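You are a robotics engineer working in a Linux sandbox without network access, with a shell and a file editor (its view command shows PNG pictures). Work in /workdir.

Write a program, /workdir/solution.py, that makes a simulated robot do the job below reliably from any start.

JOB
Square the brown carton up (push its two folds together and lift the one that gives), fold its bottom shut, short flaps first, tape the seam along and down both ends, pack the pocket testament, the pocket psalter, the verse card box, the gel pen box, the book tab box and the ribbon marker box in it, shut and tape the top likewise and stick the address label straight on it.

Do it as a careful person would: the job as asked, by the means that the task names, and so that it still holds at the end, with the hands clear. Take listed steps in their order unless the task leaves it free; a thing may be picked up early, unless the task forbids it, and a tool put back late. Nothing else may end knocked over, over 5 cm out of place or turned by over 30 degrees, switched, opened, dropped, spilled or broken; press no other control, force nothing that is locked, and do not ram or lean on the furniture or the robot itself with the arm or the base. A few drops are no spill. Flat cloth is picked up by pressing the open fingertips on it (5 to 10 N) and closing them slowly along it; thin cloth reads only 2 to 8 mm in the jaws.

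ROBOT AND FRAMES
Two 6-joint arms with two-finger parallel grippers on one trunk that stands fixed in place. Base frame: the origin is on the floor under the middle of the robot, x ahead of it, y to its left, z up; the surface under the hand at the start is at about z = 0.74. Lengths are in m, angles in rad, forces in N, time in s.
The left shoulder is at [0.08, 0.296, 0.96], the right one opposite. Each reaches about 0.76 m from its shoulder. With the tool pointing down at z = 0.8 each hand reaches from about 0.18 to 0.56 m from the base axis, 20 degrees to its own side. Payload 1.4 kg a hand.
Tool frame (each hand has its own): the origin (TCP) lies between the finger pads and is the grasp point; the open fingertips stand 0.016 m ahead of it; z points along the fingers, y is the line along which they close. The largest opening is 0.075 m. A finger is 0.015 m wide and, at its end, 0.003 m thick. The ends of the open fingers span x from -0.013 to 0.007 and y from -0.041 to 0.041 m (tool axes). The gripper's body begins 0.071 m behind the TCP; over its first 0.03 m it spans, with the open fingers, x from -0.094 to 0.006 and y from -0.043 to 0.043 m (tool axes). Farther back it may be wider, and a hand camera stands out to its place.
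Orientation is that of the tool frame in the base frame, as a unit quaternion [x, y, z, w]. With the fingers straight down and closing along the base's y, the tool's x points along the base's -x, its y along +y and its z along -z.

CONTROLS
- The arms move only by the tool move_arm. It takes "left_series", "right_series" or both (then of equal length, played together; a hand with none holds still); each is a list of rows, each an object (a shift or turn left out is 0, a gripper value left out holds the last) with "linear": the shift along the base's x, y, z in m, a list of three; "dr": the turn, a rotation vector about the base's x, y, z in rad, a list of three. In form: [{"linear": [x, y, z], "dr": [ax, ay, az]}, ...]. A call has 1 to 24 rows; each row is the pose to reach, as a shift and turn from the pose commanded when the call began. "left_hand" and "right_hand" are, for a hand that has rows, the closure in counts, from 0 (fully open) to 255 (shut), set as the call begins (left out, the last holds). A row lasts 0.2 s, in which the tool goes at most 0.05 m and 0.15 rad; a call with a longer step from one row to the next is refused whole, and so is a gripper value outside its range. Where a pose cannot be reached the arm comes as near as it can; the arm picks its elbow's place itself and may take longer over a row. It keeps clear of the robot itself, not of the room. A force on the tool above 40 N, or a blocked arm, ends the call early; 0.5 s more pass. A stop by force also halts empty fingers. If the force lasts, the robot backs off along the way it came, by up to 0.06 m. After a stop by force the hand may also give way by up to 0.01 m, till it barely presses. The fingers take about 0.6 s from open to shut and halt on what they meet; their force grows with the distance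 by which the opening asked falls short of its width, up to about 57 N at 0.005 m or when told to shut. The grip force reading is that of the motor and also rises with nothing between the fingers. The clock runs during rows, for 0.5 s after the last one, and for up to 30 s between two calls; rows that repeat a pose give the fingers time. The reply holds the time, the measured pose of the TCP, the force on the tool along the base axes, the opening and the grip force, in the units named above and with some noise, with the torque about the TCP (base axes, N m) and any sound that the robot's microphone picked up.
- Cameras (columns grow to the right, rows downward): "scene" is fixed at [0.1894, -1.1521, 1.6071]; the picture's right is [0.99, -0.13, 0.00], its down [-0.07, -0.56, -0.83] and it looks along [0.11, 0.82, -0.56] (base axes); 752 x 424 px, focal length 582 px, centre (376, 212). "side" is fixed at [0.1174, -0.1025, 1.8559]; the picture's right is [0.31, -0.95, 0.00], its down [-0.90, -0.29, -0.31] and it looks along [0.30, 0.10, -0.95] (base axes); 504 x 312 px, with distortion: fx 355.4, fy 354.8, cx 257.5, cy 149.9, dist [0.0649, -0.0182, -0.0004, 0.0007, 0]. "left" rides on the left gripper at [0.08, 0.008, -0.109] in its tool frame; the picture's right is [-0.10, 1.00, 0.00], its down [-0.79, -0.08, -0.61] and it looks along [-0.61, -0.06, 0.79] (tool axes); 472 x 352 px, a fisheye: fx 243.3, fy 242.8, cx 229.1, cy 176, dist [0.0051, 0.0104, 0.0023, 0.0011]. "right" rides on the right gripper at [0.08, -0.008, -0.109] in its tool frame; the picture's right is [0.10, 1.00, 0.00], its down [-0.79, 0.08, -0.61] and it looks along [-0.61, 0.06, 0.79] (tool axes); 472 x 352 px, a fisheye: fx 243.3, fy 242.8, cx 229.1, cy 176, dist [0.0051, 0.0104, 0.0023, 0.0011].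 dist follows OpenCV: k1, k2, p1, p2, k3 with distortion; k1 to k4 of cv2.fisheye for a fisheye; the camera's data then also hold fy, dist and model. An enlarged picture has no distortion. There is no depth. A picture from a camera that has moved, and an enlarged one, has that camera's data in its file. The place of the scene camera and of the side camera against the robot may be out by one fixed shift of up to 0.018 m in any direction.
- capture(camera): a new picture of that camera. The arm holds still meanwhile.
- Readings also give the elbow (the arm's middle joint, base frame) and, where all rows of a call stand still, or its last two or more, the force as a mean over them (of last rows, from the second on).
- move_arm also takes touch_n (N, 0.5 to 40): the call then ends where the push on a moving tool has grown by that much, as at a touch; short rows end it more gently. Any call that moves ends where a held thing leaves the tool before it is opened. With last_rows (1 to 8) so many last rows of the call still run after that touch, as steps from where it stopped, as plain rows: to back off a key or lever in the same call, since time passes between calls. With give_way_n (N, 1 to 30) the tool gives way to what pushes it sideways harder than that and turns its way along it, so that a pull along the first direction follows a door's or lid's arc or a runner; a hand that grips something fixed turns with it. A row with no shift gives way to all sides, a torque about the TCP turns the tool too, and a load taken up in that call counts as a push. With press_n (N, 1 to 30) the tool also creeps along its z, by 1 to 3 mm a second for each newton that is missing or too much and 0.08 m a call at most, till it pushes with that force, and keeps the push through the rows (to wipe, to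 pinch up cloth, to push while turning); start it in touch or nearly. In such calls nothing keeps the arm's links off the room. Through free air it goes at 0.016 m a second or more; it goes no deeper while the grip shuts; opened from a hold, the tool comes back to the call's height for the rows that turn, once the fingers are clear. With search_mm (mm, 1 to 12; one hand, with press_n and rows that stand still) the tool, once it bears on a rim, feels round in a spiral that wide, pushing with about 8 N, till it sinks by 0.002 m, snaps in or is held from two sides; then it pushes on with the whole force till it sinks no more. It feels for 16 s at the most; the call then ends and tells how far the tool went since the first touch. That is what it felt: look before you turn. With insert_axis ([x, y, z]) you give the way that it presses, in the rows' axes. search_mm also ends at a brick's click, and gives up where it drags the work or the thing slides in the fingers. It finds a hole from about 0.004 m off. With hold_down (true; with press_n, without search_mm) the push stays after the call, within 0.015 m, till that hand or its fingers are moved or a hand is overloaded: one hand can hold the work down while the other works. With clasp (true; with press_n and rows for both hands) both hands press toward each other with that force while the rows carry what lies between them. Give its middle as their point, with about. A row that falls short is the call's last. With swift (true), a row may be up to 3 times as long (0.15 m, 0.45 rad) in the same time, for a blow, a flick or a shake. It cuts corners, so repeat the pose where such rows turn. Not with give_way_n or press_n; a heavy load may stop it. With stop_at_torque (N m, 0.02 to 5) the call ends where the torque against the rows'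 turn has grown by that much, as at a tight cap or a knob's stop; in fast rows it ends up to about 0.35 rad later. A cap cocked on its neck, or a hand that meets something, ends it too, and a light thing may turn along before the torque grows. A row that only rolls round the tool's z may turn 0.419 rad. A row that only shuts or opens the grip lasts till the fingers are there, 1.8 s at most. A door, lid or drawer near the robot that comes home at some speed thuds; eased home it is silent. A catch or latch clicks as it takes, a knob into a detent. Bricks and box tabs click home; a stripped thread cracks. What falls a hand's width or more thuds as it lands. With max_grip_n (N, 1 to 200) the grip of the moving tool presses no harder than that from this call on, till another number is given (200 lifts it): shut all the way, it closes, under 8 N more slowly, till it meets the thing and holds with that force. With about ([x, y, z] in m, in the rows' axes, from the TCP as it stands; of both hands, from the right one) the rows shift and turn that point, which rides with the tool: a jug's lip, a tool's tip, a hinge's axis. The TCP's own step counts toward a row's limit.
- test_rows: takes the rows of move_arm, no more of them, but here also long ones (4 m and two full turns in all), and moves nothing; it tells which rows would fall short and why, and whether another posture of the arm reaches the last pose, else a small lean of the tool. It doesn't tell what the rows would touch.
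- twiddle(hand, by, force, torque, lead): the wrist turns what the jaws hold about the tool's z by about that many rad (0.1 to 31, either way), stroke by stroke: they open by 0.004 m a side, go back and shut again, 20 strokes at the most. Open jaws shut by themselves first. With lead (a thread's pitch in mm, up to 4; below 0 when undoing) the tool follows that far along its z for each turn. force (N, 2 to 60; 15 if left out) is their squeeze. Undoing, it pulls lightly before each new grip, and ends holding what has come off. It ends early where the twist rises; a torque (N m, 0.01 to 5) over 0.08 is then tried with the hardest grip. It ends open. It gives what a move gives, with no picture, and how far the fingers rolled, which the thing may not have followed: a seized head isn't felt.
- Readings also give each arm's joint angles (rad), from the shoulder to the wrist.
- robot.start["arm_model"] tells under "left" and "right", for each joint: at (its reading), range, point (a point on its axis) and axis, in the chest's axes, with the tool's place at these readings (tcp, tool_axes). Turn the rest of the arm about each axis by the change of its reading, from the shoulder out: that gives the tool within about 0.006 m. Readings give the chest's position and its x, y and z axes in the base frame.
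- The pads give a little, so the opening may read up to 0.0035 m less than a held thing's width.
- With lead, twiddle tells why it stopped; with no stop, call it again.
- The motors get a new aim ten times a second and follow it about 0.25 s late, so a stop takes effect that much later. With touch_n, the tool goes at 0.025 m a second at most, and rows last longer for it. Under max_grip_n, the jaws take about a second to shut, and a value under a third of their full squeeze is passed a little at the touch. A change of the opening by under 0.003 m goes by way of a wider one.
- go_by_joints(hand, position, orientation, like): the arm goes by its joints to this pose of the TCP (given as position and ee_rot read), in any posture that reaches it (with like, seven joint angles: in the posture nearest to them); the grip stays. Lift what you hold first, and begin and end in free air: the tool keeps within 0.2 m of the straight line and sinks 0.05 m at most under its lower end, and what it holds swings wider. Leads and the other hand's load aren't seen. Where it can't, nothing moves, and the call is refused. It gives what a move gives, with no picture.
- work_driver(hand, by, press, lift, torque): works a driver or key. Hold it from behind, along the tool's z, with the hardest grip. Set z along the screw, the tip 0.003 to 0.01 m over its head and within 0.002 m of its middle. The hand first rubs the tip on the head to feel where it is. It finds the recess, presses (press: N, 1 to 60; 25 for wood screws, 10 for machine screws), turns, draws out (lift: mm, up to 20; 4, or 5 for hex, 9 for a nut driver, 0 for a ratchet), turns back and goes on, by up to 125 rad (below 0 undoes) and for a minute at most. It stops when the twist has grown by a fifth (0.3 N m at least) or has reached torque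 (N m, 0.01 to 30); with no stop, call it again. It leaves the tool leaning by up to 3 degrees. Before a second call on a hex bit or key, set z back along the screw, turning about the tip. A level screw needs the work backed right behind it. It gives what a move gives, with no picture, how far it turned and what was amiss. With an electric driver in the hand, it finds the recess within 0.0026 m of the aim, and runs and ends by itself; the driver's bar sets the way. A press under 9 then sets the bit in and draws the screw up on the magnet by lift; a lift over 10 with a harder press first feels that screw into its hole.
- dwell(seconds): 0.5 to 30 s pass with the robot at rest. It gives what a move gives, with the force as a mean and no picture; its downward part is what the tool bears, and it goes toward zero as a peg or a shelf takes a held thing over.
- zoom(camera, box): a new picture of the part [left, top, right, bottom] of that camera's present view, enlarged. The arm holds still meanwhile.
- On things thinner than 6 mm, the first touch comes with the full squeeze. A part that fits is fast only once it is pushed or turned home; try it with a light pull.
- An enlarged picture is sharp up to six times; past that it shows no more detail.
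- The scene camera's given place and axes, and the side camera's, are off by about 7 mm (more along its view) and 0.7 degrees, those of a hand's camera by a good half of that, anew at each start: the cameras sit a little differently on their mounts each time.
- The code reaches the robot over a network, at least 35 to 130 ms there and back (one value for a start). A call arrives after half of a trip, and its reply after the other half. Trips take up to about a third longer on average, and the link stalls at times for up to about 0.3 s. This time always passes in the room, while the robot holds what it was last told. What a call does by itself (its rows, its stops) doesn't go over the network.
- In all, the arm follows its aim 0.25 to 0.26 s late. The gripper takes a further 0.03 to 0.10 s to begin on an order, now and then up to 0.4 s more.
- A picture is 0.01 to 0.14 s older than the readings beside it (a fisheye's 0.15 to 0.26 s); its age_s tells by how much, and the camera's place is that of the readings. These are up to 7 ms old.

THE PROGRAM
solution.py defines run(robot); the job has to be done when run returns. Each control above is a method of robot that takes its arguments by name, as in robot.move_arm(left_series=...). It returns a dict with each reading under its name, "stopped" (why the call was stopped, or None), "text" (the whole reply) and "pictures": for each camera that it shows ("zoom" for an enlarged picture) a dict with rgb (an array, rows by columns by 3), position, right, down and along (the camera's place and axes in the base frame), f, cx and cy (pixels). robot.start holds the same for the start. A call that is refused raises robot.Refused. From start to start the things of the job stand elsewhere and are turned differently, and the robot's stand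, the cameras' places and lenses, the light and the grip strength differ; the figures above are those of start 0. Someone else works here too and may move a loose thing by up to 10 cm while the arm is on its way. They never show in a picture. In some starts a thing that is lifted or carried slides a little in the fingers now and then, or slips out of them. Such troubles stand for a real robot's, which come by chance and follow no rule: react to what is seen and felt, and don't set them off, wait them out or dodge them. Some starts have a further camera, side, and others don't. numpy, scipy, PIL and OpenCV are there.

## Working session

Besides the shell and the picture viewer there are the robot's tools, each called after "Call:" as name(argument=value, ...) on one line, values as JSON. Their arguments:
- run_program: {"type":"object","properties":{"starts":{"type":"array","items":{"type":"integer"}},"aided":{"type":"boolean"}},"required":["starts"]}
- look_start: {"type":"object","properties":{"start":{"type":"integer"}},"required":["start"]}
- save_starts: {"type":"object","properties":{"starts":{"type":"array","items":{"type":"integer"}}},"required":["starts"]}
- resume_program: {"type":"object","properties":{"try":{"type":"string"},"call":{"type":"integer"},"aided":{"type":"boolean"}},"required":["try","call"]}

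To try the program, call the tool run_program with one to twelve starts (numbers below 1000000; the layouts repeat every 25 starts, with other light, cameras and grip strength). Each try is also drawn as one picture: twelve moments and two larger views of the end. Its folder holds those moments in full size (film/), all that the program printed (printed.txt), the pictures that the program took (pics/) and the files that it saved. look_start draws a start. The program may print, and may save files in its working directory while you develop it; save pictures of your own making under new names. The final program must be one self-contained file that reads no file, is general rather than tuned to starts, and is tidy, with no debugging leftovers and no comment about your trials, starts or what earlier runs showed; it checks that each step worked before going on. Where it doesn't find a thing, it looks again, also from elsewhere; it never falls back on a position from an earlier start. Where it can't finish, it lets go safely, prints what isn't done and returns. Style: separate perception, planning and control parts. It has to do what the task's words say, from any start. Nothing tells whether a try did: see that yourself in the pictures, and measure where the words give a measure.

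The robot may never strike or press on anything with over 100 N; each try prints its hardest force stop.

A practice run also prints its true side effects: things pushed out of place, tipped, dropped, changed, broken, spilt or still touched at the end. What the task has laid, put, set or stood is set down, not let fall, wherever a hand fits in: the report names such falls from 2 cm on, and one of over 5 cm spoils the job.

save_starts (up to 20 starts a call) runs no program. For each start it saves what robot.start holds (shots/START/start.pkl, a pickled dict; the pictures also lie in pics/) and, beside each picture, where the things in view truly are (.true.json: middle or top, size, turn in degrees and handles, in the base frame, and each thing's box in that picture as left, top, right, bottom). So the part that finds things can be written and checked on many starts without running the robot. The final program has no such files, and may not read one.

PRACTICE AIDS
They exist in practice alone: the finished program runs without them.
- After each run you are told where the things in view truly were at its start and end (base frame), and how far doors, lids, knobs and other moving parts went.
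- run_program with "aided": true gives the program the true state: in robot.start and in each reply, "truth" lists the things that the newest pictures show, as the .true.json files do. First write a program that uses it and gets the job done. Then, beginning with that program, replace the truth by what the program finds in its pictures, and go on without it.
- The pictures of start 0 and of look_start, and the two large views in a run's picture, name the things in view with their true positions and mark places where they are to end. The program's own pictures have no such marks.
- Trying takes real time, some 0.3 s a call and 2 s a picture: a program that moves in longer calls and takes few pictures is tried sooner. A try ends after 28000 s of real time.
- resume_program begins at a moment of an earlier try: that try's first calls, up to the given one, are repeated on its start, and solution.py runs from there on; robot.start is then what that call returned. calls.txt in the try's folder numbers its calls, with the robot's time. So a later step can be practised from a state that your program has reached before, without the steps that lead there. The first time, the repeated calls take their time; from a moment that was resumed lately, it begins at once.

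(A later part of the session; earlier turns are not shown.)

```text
truly, at the start (base frame, m): brown carton middle [0.485, -0.019, 0.742], turned -74.0 degrees; pocket testament middle [0.394, 0.157, 0.752], turned -72.0 degrees; brown carton inside top [0.443, -0.031, 0.818], turned -74.0 degrees; pocket psalter middle [0.376, 0.296, 0.749], turned -94.0 degrees; verse card box middle [0.52, 0.205, 0.752], turned -95.0 degrees; gel pen box middle [0.694, 0.162, 0.751], turned 91.0 degrees; book tab box middle [0.487, 0.297, 0.75], turned 67.0 degrees; ribbon marker box middle [0.752, 0.254, 0.75], turned 134.0 degrees; address label middle [0.503, -0.534, 0.815], turned -90.0 degrees; brown carton front bottom flap middle [0.4, -0.043, 0.742], turned to 0.1 degrees (shut 90.0, open 0.0); brown carton left bottom flap middle [0.394, -0.008, 0.748], turned to 0.0 degrees (shut 90.0, open 0.0); brown carton back bottom flap middle [0.441, -0.187, 0.751], turned to 0.0 degrees (shut 90.0, open 0.0); brown carton left wall middle [0.476, 0.015, 0.748], turned to 2.0 degrees (shut 90.0, open 0.0); brown carton back wall middle [0.527, -0.163, 0.751], turned to 178.0 degrees (shut 90.0, open 0.0); brown carton left top flap middle [0.557, 0.039, 0.748], turned to 0.0 degrees (shut 90.0, open 0.0); brown carton front top flap middle [0.571, 0.006, 0.742], turned to 0.0 degrees (shut 90.0, open 0.0)
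truly, at the end (base frame, m): brown carton middle [0.498, -0.024, 0.792], turned -89.0 degrees; pocket testament middle [0.387, -0.086, 0.759], turned -178.0 degrees; brown carton inside top [0.422, -0.025, 0.748], turned -89.0 degrees; pocket psalter middle [0.393, -0.091, 0.78], turned -179.0 degrees; verse card box middle [0.391, -0.089, 0.801], turned -179.0 degrees; gel pen box middle [0.455, -0.062, 0.758], turned 1.0 degrees; book tab box middle [0.456, -0.086, 0.799], turned 1.0 degrees; ribbon marker box middle [0.457, -0.085, 0.779], turned 1.0 degrees; address label middle [0.381, -0.025, 0.845], turned 1.0 degrees; brown carton right top flap middle [0.421, -0.101, 0.839], turned to 90.0 degrees (shut 90.0, open 0.0); brown carton back top flap middle [0.383, -0.031, 0.843], turned to 90.3 degrees (shut 90.0, open 0.0); brown carton left top flap middle [0.422, 0.046, 0.838], turned to 91.5 degrees (shut 90.0, open 0.0); brown carton right wall middle [0.423, -0.14, 0.792], turned to 87.8 degrees (shut 90.0, open 0.0); brown carton back wall middle [0.345, -0.031, 0.792], turned to 92.2 degrees (shut 90.0, open 0.0); brown carton left wall middle [0.42, 0.084, 0.792], turned to 87.8 degrees (shut 90.0, open 0.0); brown carton front top flap middle [0.46, -0.024, 0.843], turned to 90.2 degrees (shut 90.0, open 0.0)
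truly, parts that move: brown carton front bottom flap turns from 90 (shut) to 0 (open) degrees: 0.1 at the start, 0 to 90.4 on the way, 90 at the end; brown carton left bottom flap turns from 90 (shut) to 0 (open) degrees: 0 at the start, 0 to 153 on the way, 89.7 at the end; brown carton back bottom flap turns from 90 (shut) to 0 (open) degrees: 0 at the start, 0 to 90.5 on the way, 90 at the end; brown carton left wall turns from 90 (shut) to 0 (open) degrees: 2 at the start, 2 to 120.2 on the way, 87.8 at the end; brown carton back wall turns from 90 (shut) to 0 (open) degrees: 178 at the start, 45 to 178 on the way, 92.2 at the end; brown carton left top flap turns from 90 (shut) to 0 (open) degrees: 0 at the start, -10.6 to 154.6 on the way, 91.5 at the end; brown carton front top flap turns from 90 (shut) to 0 (open) degrees: 0 at the start, -2.6 to 90.4 on the way, 90.2 at the end; brown carton back top flap turns from 90 (shut) to 0 (open) degrees: -0.1 at the start, -0.1 to 90.9 on the way, 90.3 at the end

start 418: the program ran to its end; ended at 1753 s after 781 calls; force stops 0; side effects: none; picture: runs/094_start418/film.png
truly, at the start (base frame, m): brown carton middle [0.41, -0.04, 0.742], turned -73.0 degrees; pocket testament middle [0.405, 0.142, 0.752], turned -77.0 degrees; brown carton inside top [0.367, -0.053, 0.818], turned -73.0 degrees; pocket psalter middle [0.405, 0.254, 0.749], turned -41.0 degrees; verse card box middle [0.57, 0.083, 0.752], turned -150.0 degrees; gel pen box middle [0.637, 0.238, 0.751], turned -179.0 degrees; book tab box middle [0.508, 0.233, 0.75], turned -161.0 degrees; ribbon marker box middle [0.756, 0.249, 0.75], turned 159.0 degrees; address label middle [0.438, -0.534, 0.815], turned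 -85.0 degrees; brown carton left bottom flap middle [0.318, -0.031, 0.748], turned to 0.0 degrees (shut 90.0, open 0.0); brown carton front bottom flap middle [0.325, -0.065, 0.742], turned to 0.0 degrees (shut 90.0, open 0.0); brown carton left wall middle [0.4, -0.006, 0.748], turned to 2.0 degrees (shut 90.0, open 0.0); brown carton back bottom flap middle [0.368, -0.209, 0.751], turned to 0.0 degrees (shut 90.0, open 0.0); brown carton back wall middle [0.453, -0.183, 0.751], turned to 178.0 degrees (shut 90.0, open 0.0); brown carton left top flap middle [0.481, 0.018, 0.748], turned to 0.0 degrees (shut 90.0, open 0.0); brown carton front top flap middle [0.495, -0.014, 0.742], turned to 0.0 degrees (shut 90.0, open 0.0)
truly, at the end (base frame, m): brown carton middle [0.534, -0.064, 0.792], turned -94.0 degrees; pocket testament middle [0.422, -0.118, 0.759], turned 178.0 degrees; brown carton inside top [0.457, -0.059, 0.748], turned -94.0 degrees; pocket psalter middle [0.423, -0.122, 0.78], turned 177.0 degrees; verse card box middle [0.426, -0.119, 0.801], turned 176.0 degrees; gel pen box middle [0.493, -0.094, 0.758], turned 178.0 degrees; book tab box middle [0.489, -0.128, 0.799], turned 178.0 degrees; ribbon marker box middle [0.484, -0.119, 0.779], turned -3.0 degrees; address label middle [0.419, -0.056, 0.845], turned -3.0 degrees; brown carton right top flap middle [0.451, -0.135, 0.839], turned to 89.8 degrees (shut 90.0, open 0.0); brown carton back top flap middle [0.418, -0.062, 0.843], turned to 90.0 degrees (shut 90.0, open 0.0); brown carton left top flap middle [0.463, 0.012, 0.839], turned to 89.8 degrees (shut 90.0, open 0.0); brown carton right wall middle [0.45, -0.173, 0.792], turned to 87.6 degrees (shut 90.0, open 0.0); brown carton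 back wall middle [0.38, -0.06, 0.792], turned to 92.4 degrees (shut 90.0, open 0.0); brown carton left wall middle [0.464, 0.05, 0.792], turned to 87.6 degrees (shut 90.0, open 0.0); brown carton front top flap middle [0.496, -0.061, 0.843], turned to 90.1 degrees (shut 90.0, open 0.0)
truly, parts that move: brown carton left bottom flap turns from 90 (shut) to 0 (open) degrees: 0 at the start, 0 to 153.6 on the way, 89.7 at the end; brown carton front bottom flap turns from 90 (shut) to 0 (open) degrees: 0 at the start, 0 to 90.4 on the way, 90 at the end; brown carton left wall turns from 90 (shut) to 0 (open) degrees: 2 at the start, 2 to 135 on the way, 87.6 at the end; brown carton back bottom flap turns from 90 (shut) to 0 (open) degrees: 0 at the start, 0 to 90.4 on the way, 90 at the end; brown carton back wall turns from 90 (shut) to 0 (open) degrees: 178 at the start, 45 to 178 on the way, 92.4 at the end; brown carton left top flap turns from 90 (shut) to 0 (open) degrees: 0 at the start, 0 to 151.1 on the way, 89.8 at the end; brown carton front top flap turns from 90 (shut) to 0 (open) degrees: 0 at the start, -2.9 to 90.4 on the way, 90.1 at the end; brown carton right wall turns from 90 (shut) to 0 (open) degrees: 2 at the start, 2 to 135.1 on the way, 87.6 at the end

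start 421: the program ran to its end; ended at 1611 s after 722 calls; force stops 0; side effects: none; picture: runs/094_start421/film.png
truly, at the start (base frame, m): brown carton middle [0.411, 0.115, 0.742], turned -85.0 degrees; pocket testament middle [0.314, 0.303, 0.752], turned 158.0 degrees; brown carton inside top [0.367, 0.111, 0.818], turned -85.0 degrees; pocket psalter middle [0.39, 0.449, 0.749], turned -87.0 degrees; verse card box middle [0.472, 0.309, 0.752], turned 123.0 degrees; gel pen box middle [0.522, 0.478, 0.751], turned 89.0 degrees; book tab box middle [0.597, 0.345, 0.75], turned 31.0 degrees; ribbon marker box middle [0.725, 0.257, 0.75], turned -114.0 degrees; address label middle [0.394, -0.394, 0.815], turned -93.0 degrees; brown carton back bottom flap middle [0.335, -0.042, 0.751], turned to 0.0 degrees (shut 90.0, open 0.0); brown carton front bottom flap middle [0.323, 0.107, 0.742], turned to 0.0 degrees (shut 90.0, open 0.0); brown carton back wall middle [0.424, -0.035, 0.751], turned to 178.0 degrees (shut 90.0, open 0.0); brown carton left bottom flap middle [0.324, 0.143, 0.748], turned to 0.0 degrees (shut 90.0, open 0.0); brown carton left wall middle [0.408, 0.15, 0.748], turned to 2.0 degrees (shut 90.0, open 0.0); brown carton back top flap middle [0.512, -0.027, 0.751], turned to 0.0 degrees (shut 90.0, open 0.0); red tape gun middle [0.43, -0.211, 0.769], turned -5.0 degrees
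truly, at the end (base frame, m): brown carton middle [0.508, 0.027, 0.792], turned -90.0 degrees; pocket testament middle [0.401, -0.032, 0.759], turned 3.0 degrees; brown carton inside top [0.432, 0.028, 0.748], turned -90.0 degrees; pocket psalter middle [0.401, -0.035, 0.78], turned 180.0 degrees; verse card box middle [0.401, -0.032, 0.801], turned 0.0 degrees; gel pen box middle [0.469, -0.002, 0.758], turned 0.0 degrees; book tab box middle [0.474, -0.048, 0.799], turned 3.0 degrees; ribbon marker box middle [0.468, -0.029, 0.779], turned 179.0 degrees; address label middle [0.389, 0.029, 0.845], turned 0.0 degrees; brown carton right top flap middle [0.43, -0.049, 0.839], turned to 90.0 degrees (shut 90.0, open 0.0); brown carton back top flap middle [0.393, 0.022, 0.843], turned to 90.3 degrees (shut 90.0, open 0.0); brown carton left top flap middle [0.433, 0.098, 0.837], turned to 92.8 degrees (shut 90.0, open 0.0); brown carton right wall middle [0.431, -0.087, 0.792], turned to 87.7 degrees (shut 90.0, open 0.0); brown carton back wall middle [0.355, 0.022, 0.792], turned to 92.3 degrees (shut 90.0, open 0.0); brown carton front top flap middle [0.47, 0.027, 0.843], turned to 90.2 degrees (shut 90.0, open 0.0); brown carton left wall middle [0.432, 0.136, 0.792], turned to 87.7 degrees (shut 90.0, open 0.0)
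truly, parts that move: brown carton back bottom flap turns from 90 (shut) to 0 (open) degrees: 0 at the start, -0.6 to 90.4 on the way, 90 at the end; brown carton front bottom flap turns from 90 (shut) to 0 (open) degrees: 0 at the start, -0.6 to 90.4 on the way, 90 at the end; brown carton back wall turns from 90 (shut) to 0 (open) degrees: 178 at the start, 45 to 178 on the way, 92.3 at the end; brown carton left bottom flap turns from 90 (shut) to 0 (open) degrees: 0 at the start, 0 to 152.5 on the way, 89.7 at the end; brown carton left wall turns from 90 (shut) to 0 (open) degrees: 2 at the start, 2 to 117.7 on the way, 87.7 at the end; brown carton back top flap turns from 90 (shut) to 0 (open) degrees: 0 at the start, 0 to 90.9 on the way, 90.3 at the end; brown carton left top flap turns from 90 (shut) to 0 (open) degrees: 0 at the start, 0 to 156.5 on the way, 92.8 at the end; brown carton front top flap turns from 90 (shut) to 0 (open) degrees: 0 at the start, -2.7 to 90.4 on the way, 90.2 at the end
```

```bash
cd /workdir; W=100 tools/sum 094; for s in 401 415; do W=130 tools/log 'crack' $s 094 | sed 's/ gun.*//' | head -12; done
```

```text
400 step 18 call 720 1675s cpu 113 end
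401 step 1 call 82 177s cpu 11 square the carton
  x1: the right hand has missed its contact
  x1: square the carton: the walls have sprung back
  x2   1: square the carton: there is no room for the hands
  x1: FAIL gave up
402 step 18 call 743 1726s cpu 166 end
  x16: stopped in row 5 (right hand): the force on the tool passed its limit at 46 N (the readings are from
404 step 18 call 723 1618s cpu 114 end
407 step 18 call 706 1624s cpu 135 end
408 step 18 call 883 1979s cpu 163 end
  x1: the left hand has missed its contact
  x1: square the carton: the fold has not given
  x7: pack the goods: the fingers have missed
  x12: pack the goods: left hand out of reach, approached as far as the arm can: row 4 (row 4: joint 4 at i
  x13: stopped in row 22 (left hand): the force on the tool passed its limit at 48 N (the readings are from
  x13: fold the top: a flap still stands up
411 step 13 call 542 1152s cpu 83 fold the top
  x7: pack the goods: the pocket testament is no longer where it was
  x2   13: fold the top: a flap still stands up
  x13: fold the top: there is no room for the hands
  x13: FAIL gave up
413 step 18 call 694 1589s cpu 139 end
415 step 1 call 83 182s cpu 19 square the carton
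  x1: the right hand has missed its contact
  x1: square the carton: the walls have sprung back
  x1: the right hand has missed its contact
  x1: square the carton: the walls have sprung back
  x1: the right hand has missed its contact
  x1: square the carton: the walls have sprung back
  x1: FAIL gave up
416 step 18 call 856 1846s cpu 152 end
  x2   1: square the carton: the fold has not given
  x4: tape the bottom: there is no room for the hands
  x7: pack the goods: stopped in row 9 (left hand): the held thing left the tool; the commanded pose is no
  x7: pack the goods: the pocket testament is not to be seen in the carton
  x9: pack the goods: the pocket psalter is no longer where it was
418 step 18 call 781 1753s cpu 135 end
  x2   1: square the carton: the fold has not given
421 step 18 call 722 1611s cpu 118 end
  x8: pack the goods: the gel pen box is no longer where it was
 plan crack .61 11.2s left_pitch=0 right_pitch=2.52 left_x=0.025 right_x=-0.00905 gap=0.0173 brace:l.free[0]=0.61(finger/box) crea
 #90 crack.lower l:e[0 1 2] F[0 0 2] r:e[0 1 2] F[0 0 3] | carton[0.411,0.121,0.742] y-100.0 t0
 #91 crack.feel l:e[0 1 2] F[-5 0 4] r:e[0 0 4] F[-1 0 9] | carton[0.411,0.121,0.742] y-100.0 t0
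 #92 crack.rise l:e[0 1 -1] F[-5 -1 0] r:e[-1 0 -1] F[1 0 -3] | carton[0.411,0.121,0.742] y-100.0 t0
 #93 crack.meet l:e[1 1 0] F[-4 -1 2] r:e[-1 -2 1] F[-5 -4 2] | carton[0.413,0.125,0.742] y-101.0 t0
 #94 crack.brace l:e[1 0 2] F[-6 0 4] r:e[-1 -2 1] F[-4 -4 1] | carton[0.413,0.125,0.742] y-101.0 t0
 #95 crack.load l:e[6 12 -4] F[-4 4 6] r:e[-16 -24 0] F[-6 -9 1] | carton[0.413,0.126,0.742] y-101.0 t0
 #96 crack.slide l:e[7 14 -4] F[6 8 6] r:e[-16 -26 0] F[2 -3 3] | carton[0.413,0.126,0.742] y-101.0 t0
 #97 crack.lift l:e[18 37 -22] F[10 20 7] r:e[-26 -42 -24] F[-8 -19 1] | carton[0.413,0.124,0.742] y-100.0 t0 lw=17
 #98 crack.crease l:e[0 3 1] F[-5 1 4] r:e[-4 -4 0] F[0 -1 3] | carton[0.413,0.125,0.742] y-101.0 t0 lw=29
 #99 crack.free l:e[-1 -2 -2] F[1 0 -3] r:e[0 0 -1] F[0 0 -4] | carton[0.413,0.124,0.742] y-101.0 t0 lw=24
 plan crack .48 8.2s left_pitch=4.08 right_pitch=-0.082 left_x=-0.00714 right_x=-0.000427 gap=0.017 brace:l.free[0]=0.48(finger/bo
 #91 crack.lower l:e[0 1 1] F[-1 0 3] r:e[0 1 2] F[1 0 2] | carton[0.37,0.144,0.742] y-103.0 t0
 #92 crack.feel l:e[0 0 3] F[-1 1 9] r:e[-1 1 3] F[-2 -1 10] | carton[0.37,0.144,0.742] y-103.0 t0
 #93 crack.rise l:e[0 0 -2] F[4 0 -3] r:e[-1 0 -1] F[1 0 -3] | carton[0.37,0.144,0.742] y-103.0 t0
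 #94 crack.meet l:e[1 1 0] F[-5 -2 2] r:e[-1 -2 1] F[-4 -3 2] | carton[0.371,0.149,0.742] y-104.0 t0
 #95 crack.brace l:e[1 0 2] F[-2 -2 4] r:e[-1 -2 1] F[-3 -4 2] | carton[0.371,0.149,0.742] y-104.0 t0
 #96 crack.load l:e[7 11 -4] F[5 8 4] r:e[-15 -26 0] F[-1 -6 3] | carton[0.371,0.149,0.742] y-104.0 t0
 #97 crack.slide l:e[7 13 -4] F[4 10 5] r:e[-16 -26 0] F[-3 -10 2] | carton[0.371,0.149,0.742] y-104.0 t0
 #98 crack.lift l:e[19 36 -23] F[2 18 8] r:e[-26 -43 -25] F[-2 -19 2] | carton[0.372,0.148,0.742] y-103.0 t0 lw=18
 #99 crack.crease l:e[1 2 1] F[-3 2 5] r:e[-4 -5 -1] F[0 -1 4] | carton[0.369,0.148,0.742] y-104.0 t0 lw=29
 #100 crack.free l:e[-1 -1 -3] F[5 -1 -3] r:e[1 0 -2] F[0 1 -3] | carton[0.369,0.148,0.742] y-104.0 t0 lw=24
```

```bash
cd /workdir; for s in 401 415; do W=140 tools/log 'raise|carton [0-9]' $s 094 | sed 's/ gun\[.*//' | head -7; done; for s in 400 402 404 407 408 411 413 416 418 421; do W=150 tools/log 'plan raise|raise.brace|raise.catch' $s 094 | sed 's/ carton.*t0//;s/.*left_pitch/lp/;s/right_pitch=[0-9.]* //;s/#[0-9]* raise.//;s/\(lean=[0-9.]*\).*/\1/' | tr '\n' ' '; echo; done
```

```text
 *106 carton 404,130,-11 t0 w24 true -1,3,0 t0 w24 q .99 .99 1s
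 plan raise .81 6.7s y=0.0546 left_pitch=0.434 right_pitch=10 lean=20.5 brace:l.free[0]=0.81(finger/box)
 #114 raise.lower l:e[0 2 1] F[0 1 2] r:e[-1 0 1] F[0 0 2] | carton[0.413,0.124,0.742] y-101.0 t0 lw=24
 #115 raise.brace l:e[-1 2 1] F[-3 1 4] | carton[0.413,0.124,0.742] y-101.0 t0 lw=24
 #116 raise.catch l:e[3 13 -6] F[-3 4 -3] r:e[-1 -6 -4] F[-5 -6 1] | carton[0.414,0.128,0.743] y-100.0 t0 lw=59
 *128 carton 396,212,-5 t0 w30 true 5,6,-3 t0 w31 q .25 .54 .26 1s
 plan raise -0.78 6.3s y=0.0544 left_pitch=0 right_pitch=10 lean=33 catch:l.free[6]=-0.78(finger/box)
 *107 carton 364,149,-13 t0 w25 true 2,0,1 t0 w24 q .94 .93 1s
 plan raise .81 6.6s y=0.0746 left_pitch=1.96 right_pitch=9.92 lean=21.5 brace:l.free[0]=0.81(finger/box)
 #115 raise.lower l:e[0 1 2] F[-1 1 3] r:e[-1 1 1] F[-1 0 4] | carton[0.369,0.148,0.742] y-104.0 t0 lw=24
 #116 raise.brace l:e[0 1 2] F[-3 0 4] | carton[0.369,0.148,0.742] y-104.0 t0 lw=24
 #117 raise.catch l:e[5 11 -6] F[4 4 -3] r:e[-2 -6 -3] F[-2 -4 0] | carton[0.37,0.15,0.743] y-103.0 t0 lw=60
 *129 carton 354,249,-2 t0 w27 true 1,-3,1 t0 w36 q .08 .68 .16 1s
 plan raise .19 7.4s y=0.0767 left_pitch=25 right_pitch=9.96 lean=33 catch:l.free[3]=0.19(finger/box) raise:l.free[4]=0.22(finger/box)
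lp=0 lean=30  brace l:e[0 0 2] F[0 1 7] | lw=23  catch l:e[1 7 -5] F[3 3 -5] r:e[0 -4 -4] F[1 -2 -3] | carton[0.339,0.075,0.745] y-89.0 t1 lw=61 
lp=0 lean=25.7  brace l:e[-1 -1 3] F[-4 2 8] |  catch l:e[-5 11 -6] F[-2 4 0] r:e[5 -8 -3] F[2 -4 0] | lw=54 
lp=0 lean=30 lp=0 lean=30  brace l:e[0 2 1] F[-3 1 4] | lw=23  catch l:e[0 10 -8] F[0 3 -5] r:e[-1 -6 -4] F[3 -3 -1] | carton[0.389,0.081,0.743] y-89.0 t1 lw=56 
lp=6.33 lean=15  brace l:e[1 -4 7] F[3 0 12] |  catch l:e[-1 11 -2] F[-1 6 3] r:e[1 -9 -5] F[2 -4 0] | lw=59 
lp=0 lean=24.7  brace l:e[0 0 3] F[3 1 6] | lw=22  catch l:e[1 9 -6] F[0 3 -4] r:e[-2 -5 -4] F[0 -3 -2] | carton[0.388,0.014,0.744] y-101.0 t1 lw=60 
lp=1.35 lean=23  brace l:e[0 1 2] F[-2 0 4] | lw=24 gun[0.526,-0.232,0.769] y3.0 t0  catch l:e[0 11 -6] F[2 4 -3] r:e[1 -5 -1] F[4 -1 3] | lw=59 
lp=0 lean=15  brace l:e[0 2 1] F[1 1 3] |  catch l:e[1 12 -5] F[-4 5 -2] r:e[-1 -6 -4] F[0 -5 0] | carton[0.399,0.116,0.743] y-94.0 t1 lw=58 
lp=0 lean=19.5  brace l:e[0 0 2] F[-5 2 4] |  catch l:e[-8 15 -9] F[6 2 -5] r:e[6 -8 -4] F[2 -4 1] | lw=57 
lp=9.79 lean=15  brace l:e[0 -1 1] F[0 -1 3] |  catch l:e[-12 15 -10] F[-5 5 -3] r:e[6 -6 -2] F[7 -4 1] | carton[0.411,-0.031,0.743] y-74.0 t1 lw=56 
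lp=11.9 lean=25.7  brace l:e[1 -1 1] F[-1 0 7] |  catch l:e[0 11 -7] F[2 3 -4] r:e[2 -7 -5] F[-1 -4 0] | lw=55 
```

```bash
cd /workdir && for s in 416 418 408; do W=125 tools/log 'plan crack|crack.(feel|load|lift|crease)' $s 094 | sed 's/ gun\[.*//;s/carton//;s/crack.//'; done
```

```text
 plan .33 8.0s left_pitch=0 right_pitch=20 left_x=0.0148 right_x=0.0105 gap=0.012 feel:r.free[0]=0.39(finger/gun) free:
 #93 feel l:e[0 0 3] F[0 1 6] r:e[0 1 5] F[-8 -2 7] | [0.485,-0.019,0.742] y-74.0 t0
 #97 load l:e[-8 11 -6] F[-4 6 3] r:e[7 -20 3] F[5 -6 0] | [0.485,-0.013,0.742] y-74.0 t0
 #99 lift l:e[-19 35 -27] F[-11 20 1] r:e[30 -52 -16] F[6 -18 1] | [0.483,-0.012,0.753] y-75.0 t6
 #100 crease l:e[-2 4 1] F[2 4 5] r:e[5 -12 -1] F[-3 -3 1] | [0.484,-0.008,0.762] y-74.0 t10
 plan .58 7.3s left_pitch=0 right_pitch=20 left_x=0.0194 right_x=0.0161 gap=0.0134 feel:r.free[0]=0.60(finger/gun) free
 #123 feel l:e[0 1 3] F[-2 0 5] r:e[-2 0 4] F[-8 0 8] | [0.484,-0.011,0.742] y-75.0 t0
 #127 load l:e[-7 11 -6] F[0 8 3] r:e[7 -21 2] F[-4 -7 1] | [0.484,-0.006,0.742] y-75.0 t0
 #129 lift l:e[-19 40 -31] F[-10 21 4] r:e[33 -58 -21] F[1 -20 1] | [0.482,-0.005,0.752] y-75.0 t5
 #130 crease l:e[-2 4 1] F[-5 5 5] r:e[5 -12 -1] F[-4 -2 0] | [0.483,-0.002,0.762] y-75.0 t10
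 plan .68 7.6s left_pitch=1.31 right_pitch=20 left_x=0.0195 right_x=0.0153 gap=0.0147 feel:r.free[0]=0.68(finger/gun)
 #152 feel l:e[1 0 3] F[-2 0 6] r:e[0 0 5] F[-1 0 6] | [0.484,-0.004,0.742] y-75.0 t0
 #156 load l:e[-6 10 -6] F[-6 7 2] r:e[6 -21 0] F[4 -8 0] | [0.483,-0.001,0.742] y-75.0 t0
 #158 lift l:e[-17 44 -36] F[-1 22 0] r:e[35 -62 -21] F[-2 -23 5] | [0.483,-0.001,0.742] y-76.0 t0 lw=16
 #159 crease l:e[1 2 1] F[-4 3 3] r:e[2 -5 1] F[-8 0 1] | [0.484,0.0,0.742] y-75.0 t0 lw=29
 plan .42 6.9s left_pitch=12 right_pitch=14.2 left_x=-0.03 right_x=-0.03 gap=0.0165 meet:l.free[0]=0.52(finger/testamen
 #90 feel l:e[-2 0 3] F[-6 4 16] r:e[-2 1 4] F[-6 0 13] | [0.41,-0.04,0.742] y-73.0 t0
 #94 load l:e[-9 12 -9] F[-1 8 9] r:e[9 -19 2] F[-1 -6 -1] | [0.41,-0.037,0.742] y-73.0 t0
 #96 lift l:e[-25 39 -39] F[-1 18 5] r:e[31 -47 -20] F[2 -18 2] | [0.41,-0.038,0.753] y-74.0 t6
 #97 crease l:e[-2 2 0] F[-1 6 7] r:e[6 -12 -3] F[-5 -3 1] | [0.41,-0.034,0.762] y-73.0 t11
 plan .29 16.1s left_pitch=12 right_pitch=15 left_x=-0.03 right_x=-0.03 gap=0.0163 brace:l.free[0]=0.29(finger/testamen
 #119 feel l:e[-1 1 3] F[-6 5 11] r:e[-1 1 4] F[-6 -1 12] | [0.41,-0.036,0.742] y-73.0 t0
 #123 load l:e[-10 11 -9] F[-3 10 7] r:e[10 -19 2] F[0 -7 0] | [0.41,-0.034,0.742] y-74.0 t0
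 #125 lift l:e[-28 44 -46] F[-11 26 4] r:e[37 -53 -23] F[4 -20 1] | [0.411,-0.036,0.754] y-74.0 t6
 #126 crease l:e[-2 1 0] F[1 4 6] r:e[8 -11 -1] F[-5 -2 2] | [0.411,-0.032,0.762] y-73.0 t11
 plan .18 8.7s left_pitch=12 right_pitch=13.5 left_x=-0.03 right_x=-0.0269 gap=0.0164 brace:l.free[0]=0.18(finger/testa
 #148 feel l:e[-1 0 3] F[-2 1 9] r:e[0 1 4] F[-1 0 10] | [0.41,-0.033,0.742] y-74.0 t0
 #152 load l:e[-9 13 -10] F[-4 8 -1] r:e[9 -17 2] F[6 -6 -2] | [0.41,-0.029,0.742] y-74.0 t0
 #154 lift l:e[-29 50 -54] F[-13 26 3] r:e[37 -56 -25] F[6 -23 6] | [0.41,-0.03,0.742] y-75.0 t0 lw=17
 #155 crease l:e[-1 1 0] F[3 3 2] r:e[2 -5 0] F[-5 0 1] | [0.411,-0.03,0.742] y-75.0 t0 lw=29
 plan 1.40 .1s left_pitch=0 right_pitch=0 left_x=0.019 right_x=0 gap=0.018 
 #85 feel l:e[-16 -77 67] F[-1 1 2] r:e[-1 7 6] F[0 -1 2] | [0.386,0.007,0.742] y-101.0 t0
 plan 1.39 .3s left_pitch=0 right_pitch=0 left_x=0.019 right_x=0 gap=0.018 
 #114 feel l:e[0 0 4] F[-3 0 8] r:e[-1 0 3] F[-2 0 5] | [0.386,0.007,0.742] y-101.0 t0
 #118 load l:e[3 11 -3] F[6 7 6] r:e[-13 -20 1] F[2 -5 -1] | [0.388,0.012,0.742] y-102.0 t0
 #120 lift l:e[13 40 -23] F[10 23 4] r:e[-17 -43 -20] F[-7 -20 2] | [0.388,0.012,0.754] y-101.0 t6
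 #121 crease l:e[0 5 1] F[-2 4 5] r:e[-2 -2 0] F[0 0 2] | [0.388,0.015,0.742] y-102.0 t0 lw=28
```

```bash
cd /workdir; wc -l src/*.py
```

```text
    31 src/00_head.py
   124 src/10_geometry.py
   143 src/20_arm.py
   186 src/30_things.py
   153 src/40_perception.py
   262 src/42_fitting.py
   217 src/45_scout.py
   212 src/50_planning.py
   328 src/52_plan_carton.py
   191 src/54_plan_tape.py
   190 src/56_plan_goods.py
   151 src/60_control.py
   389 src/70_job.py
  2577 total
```

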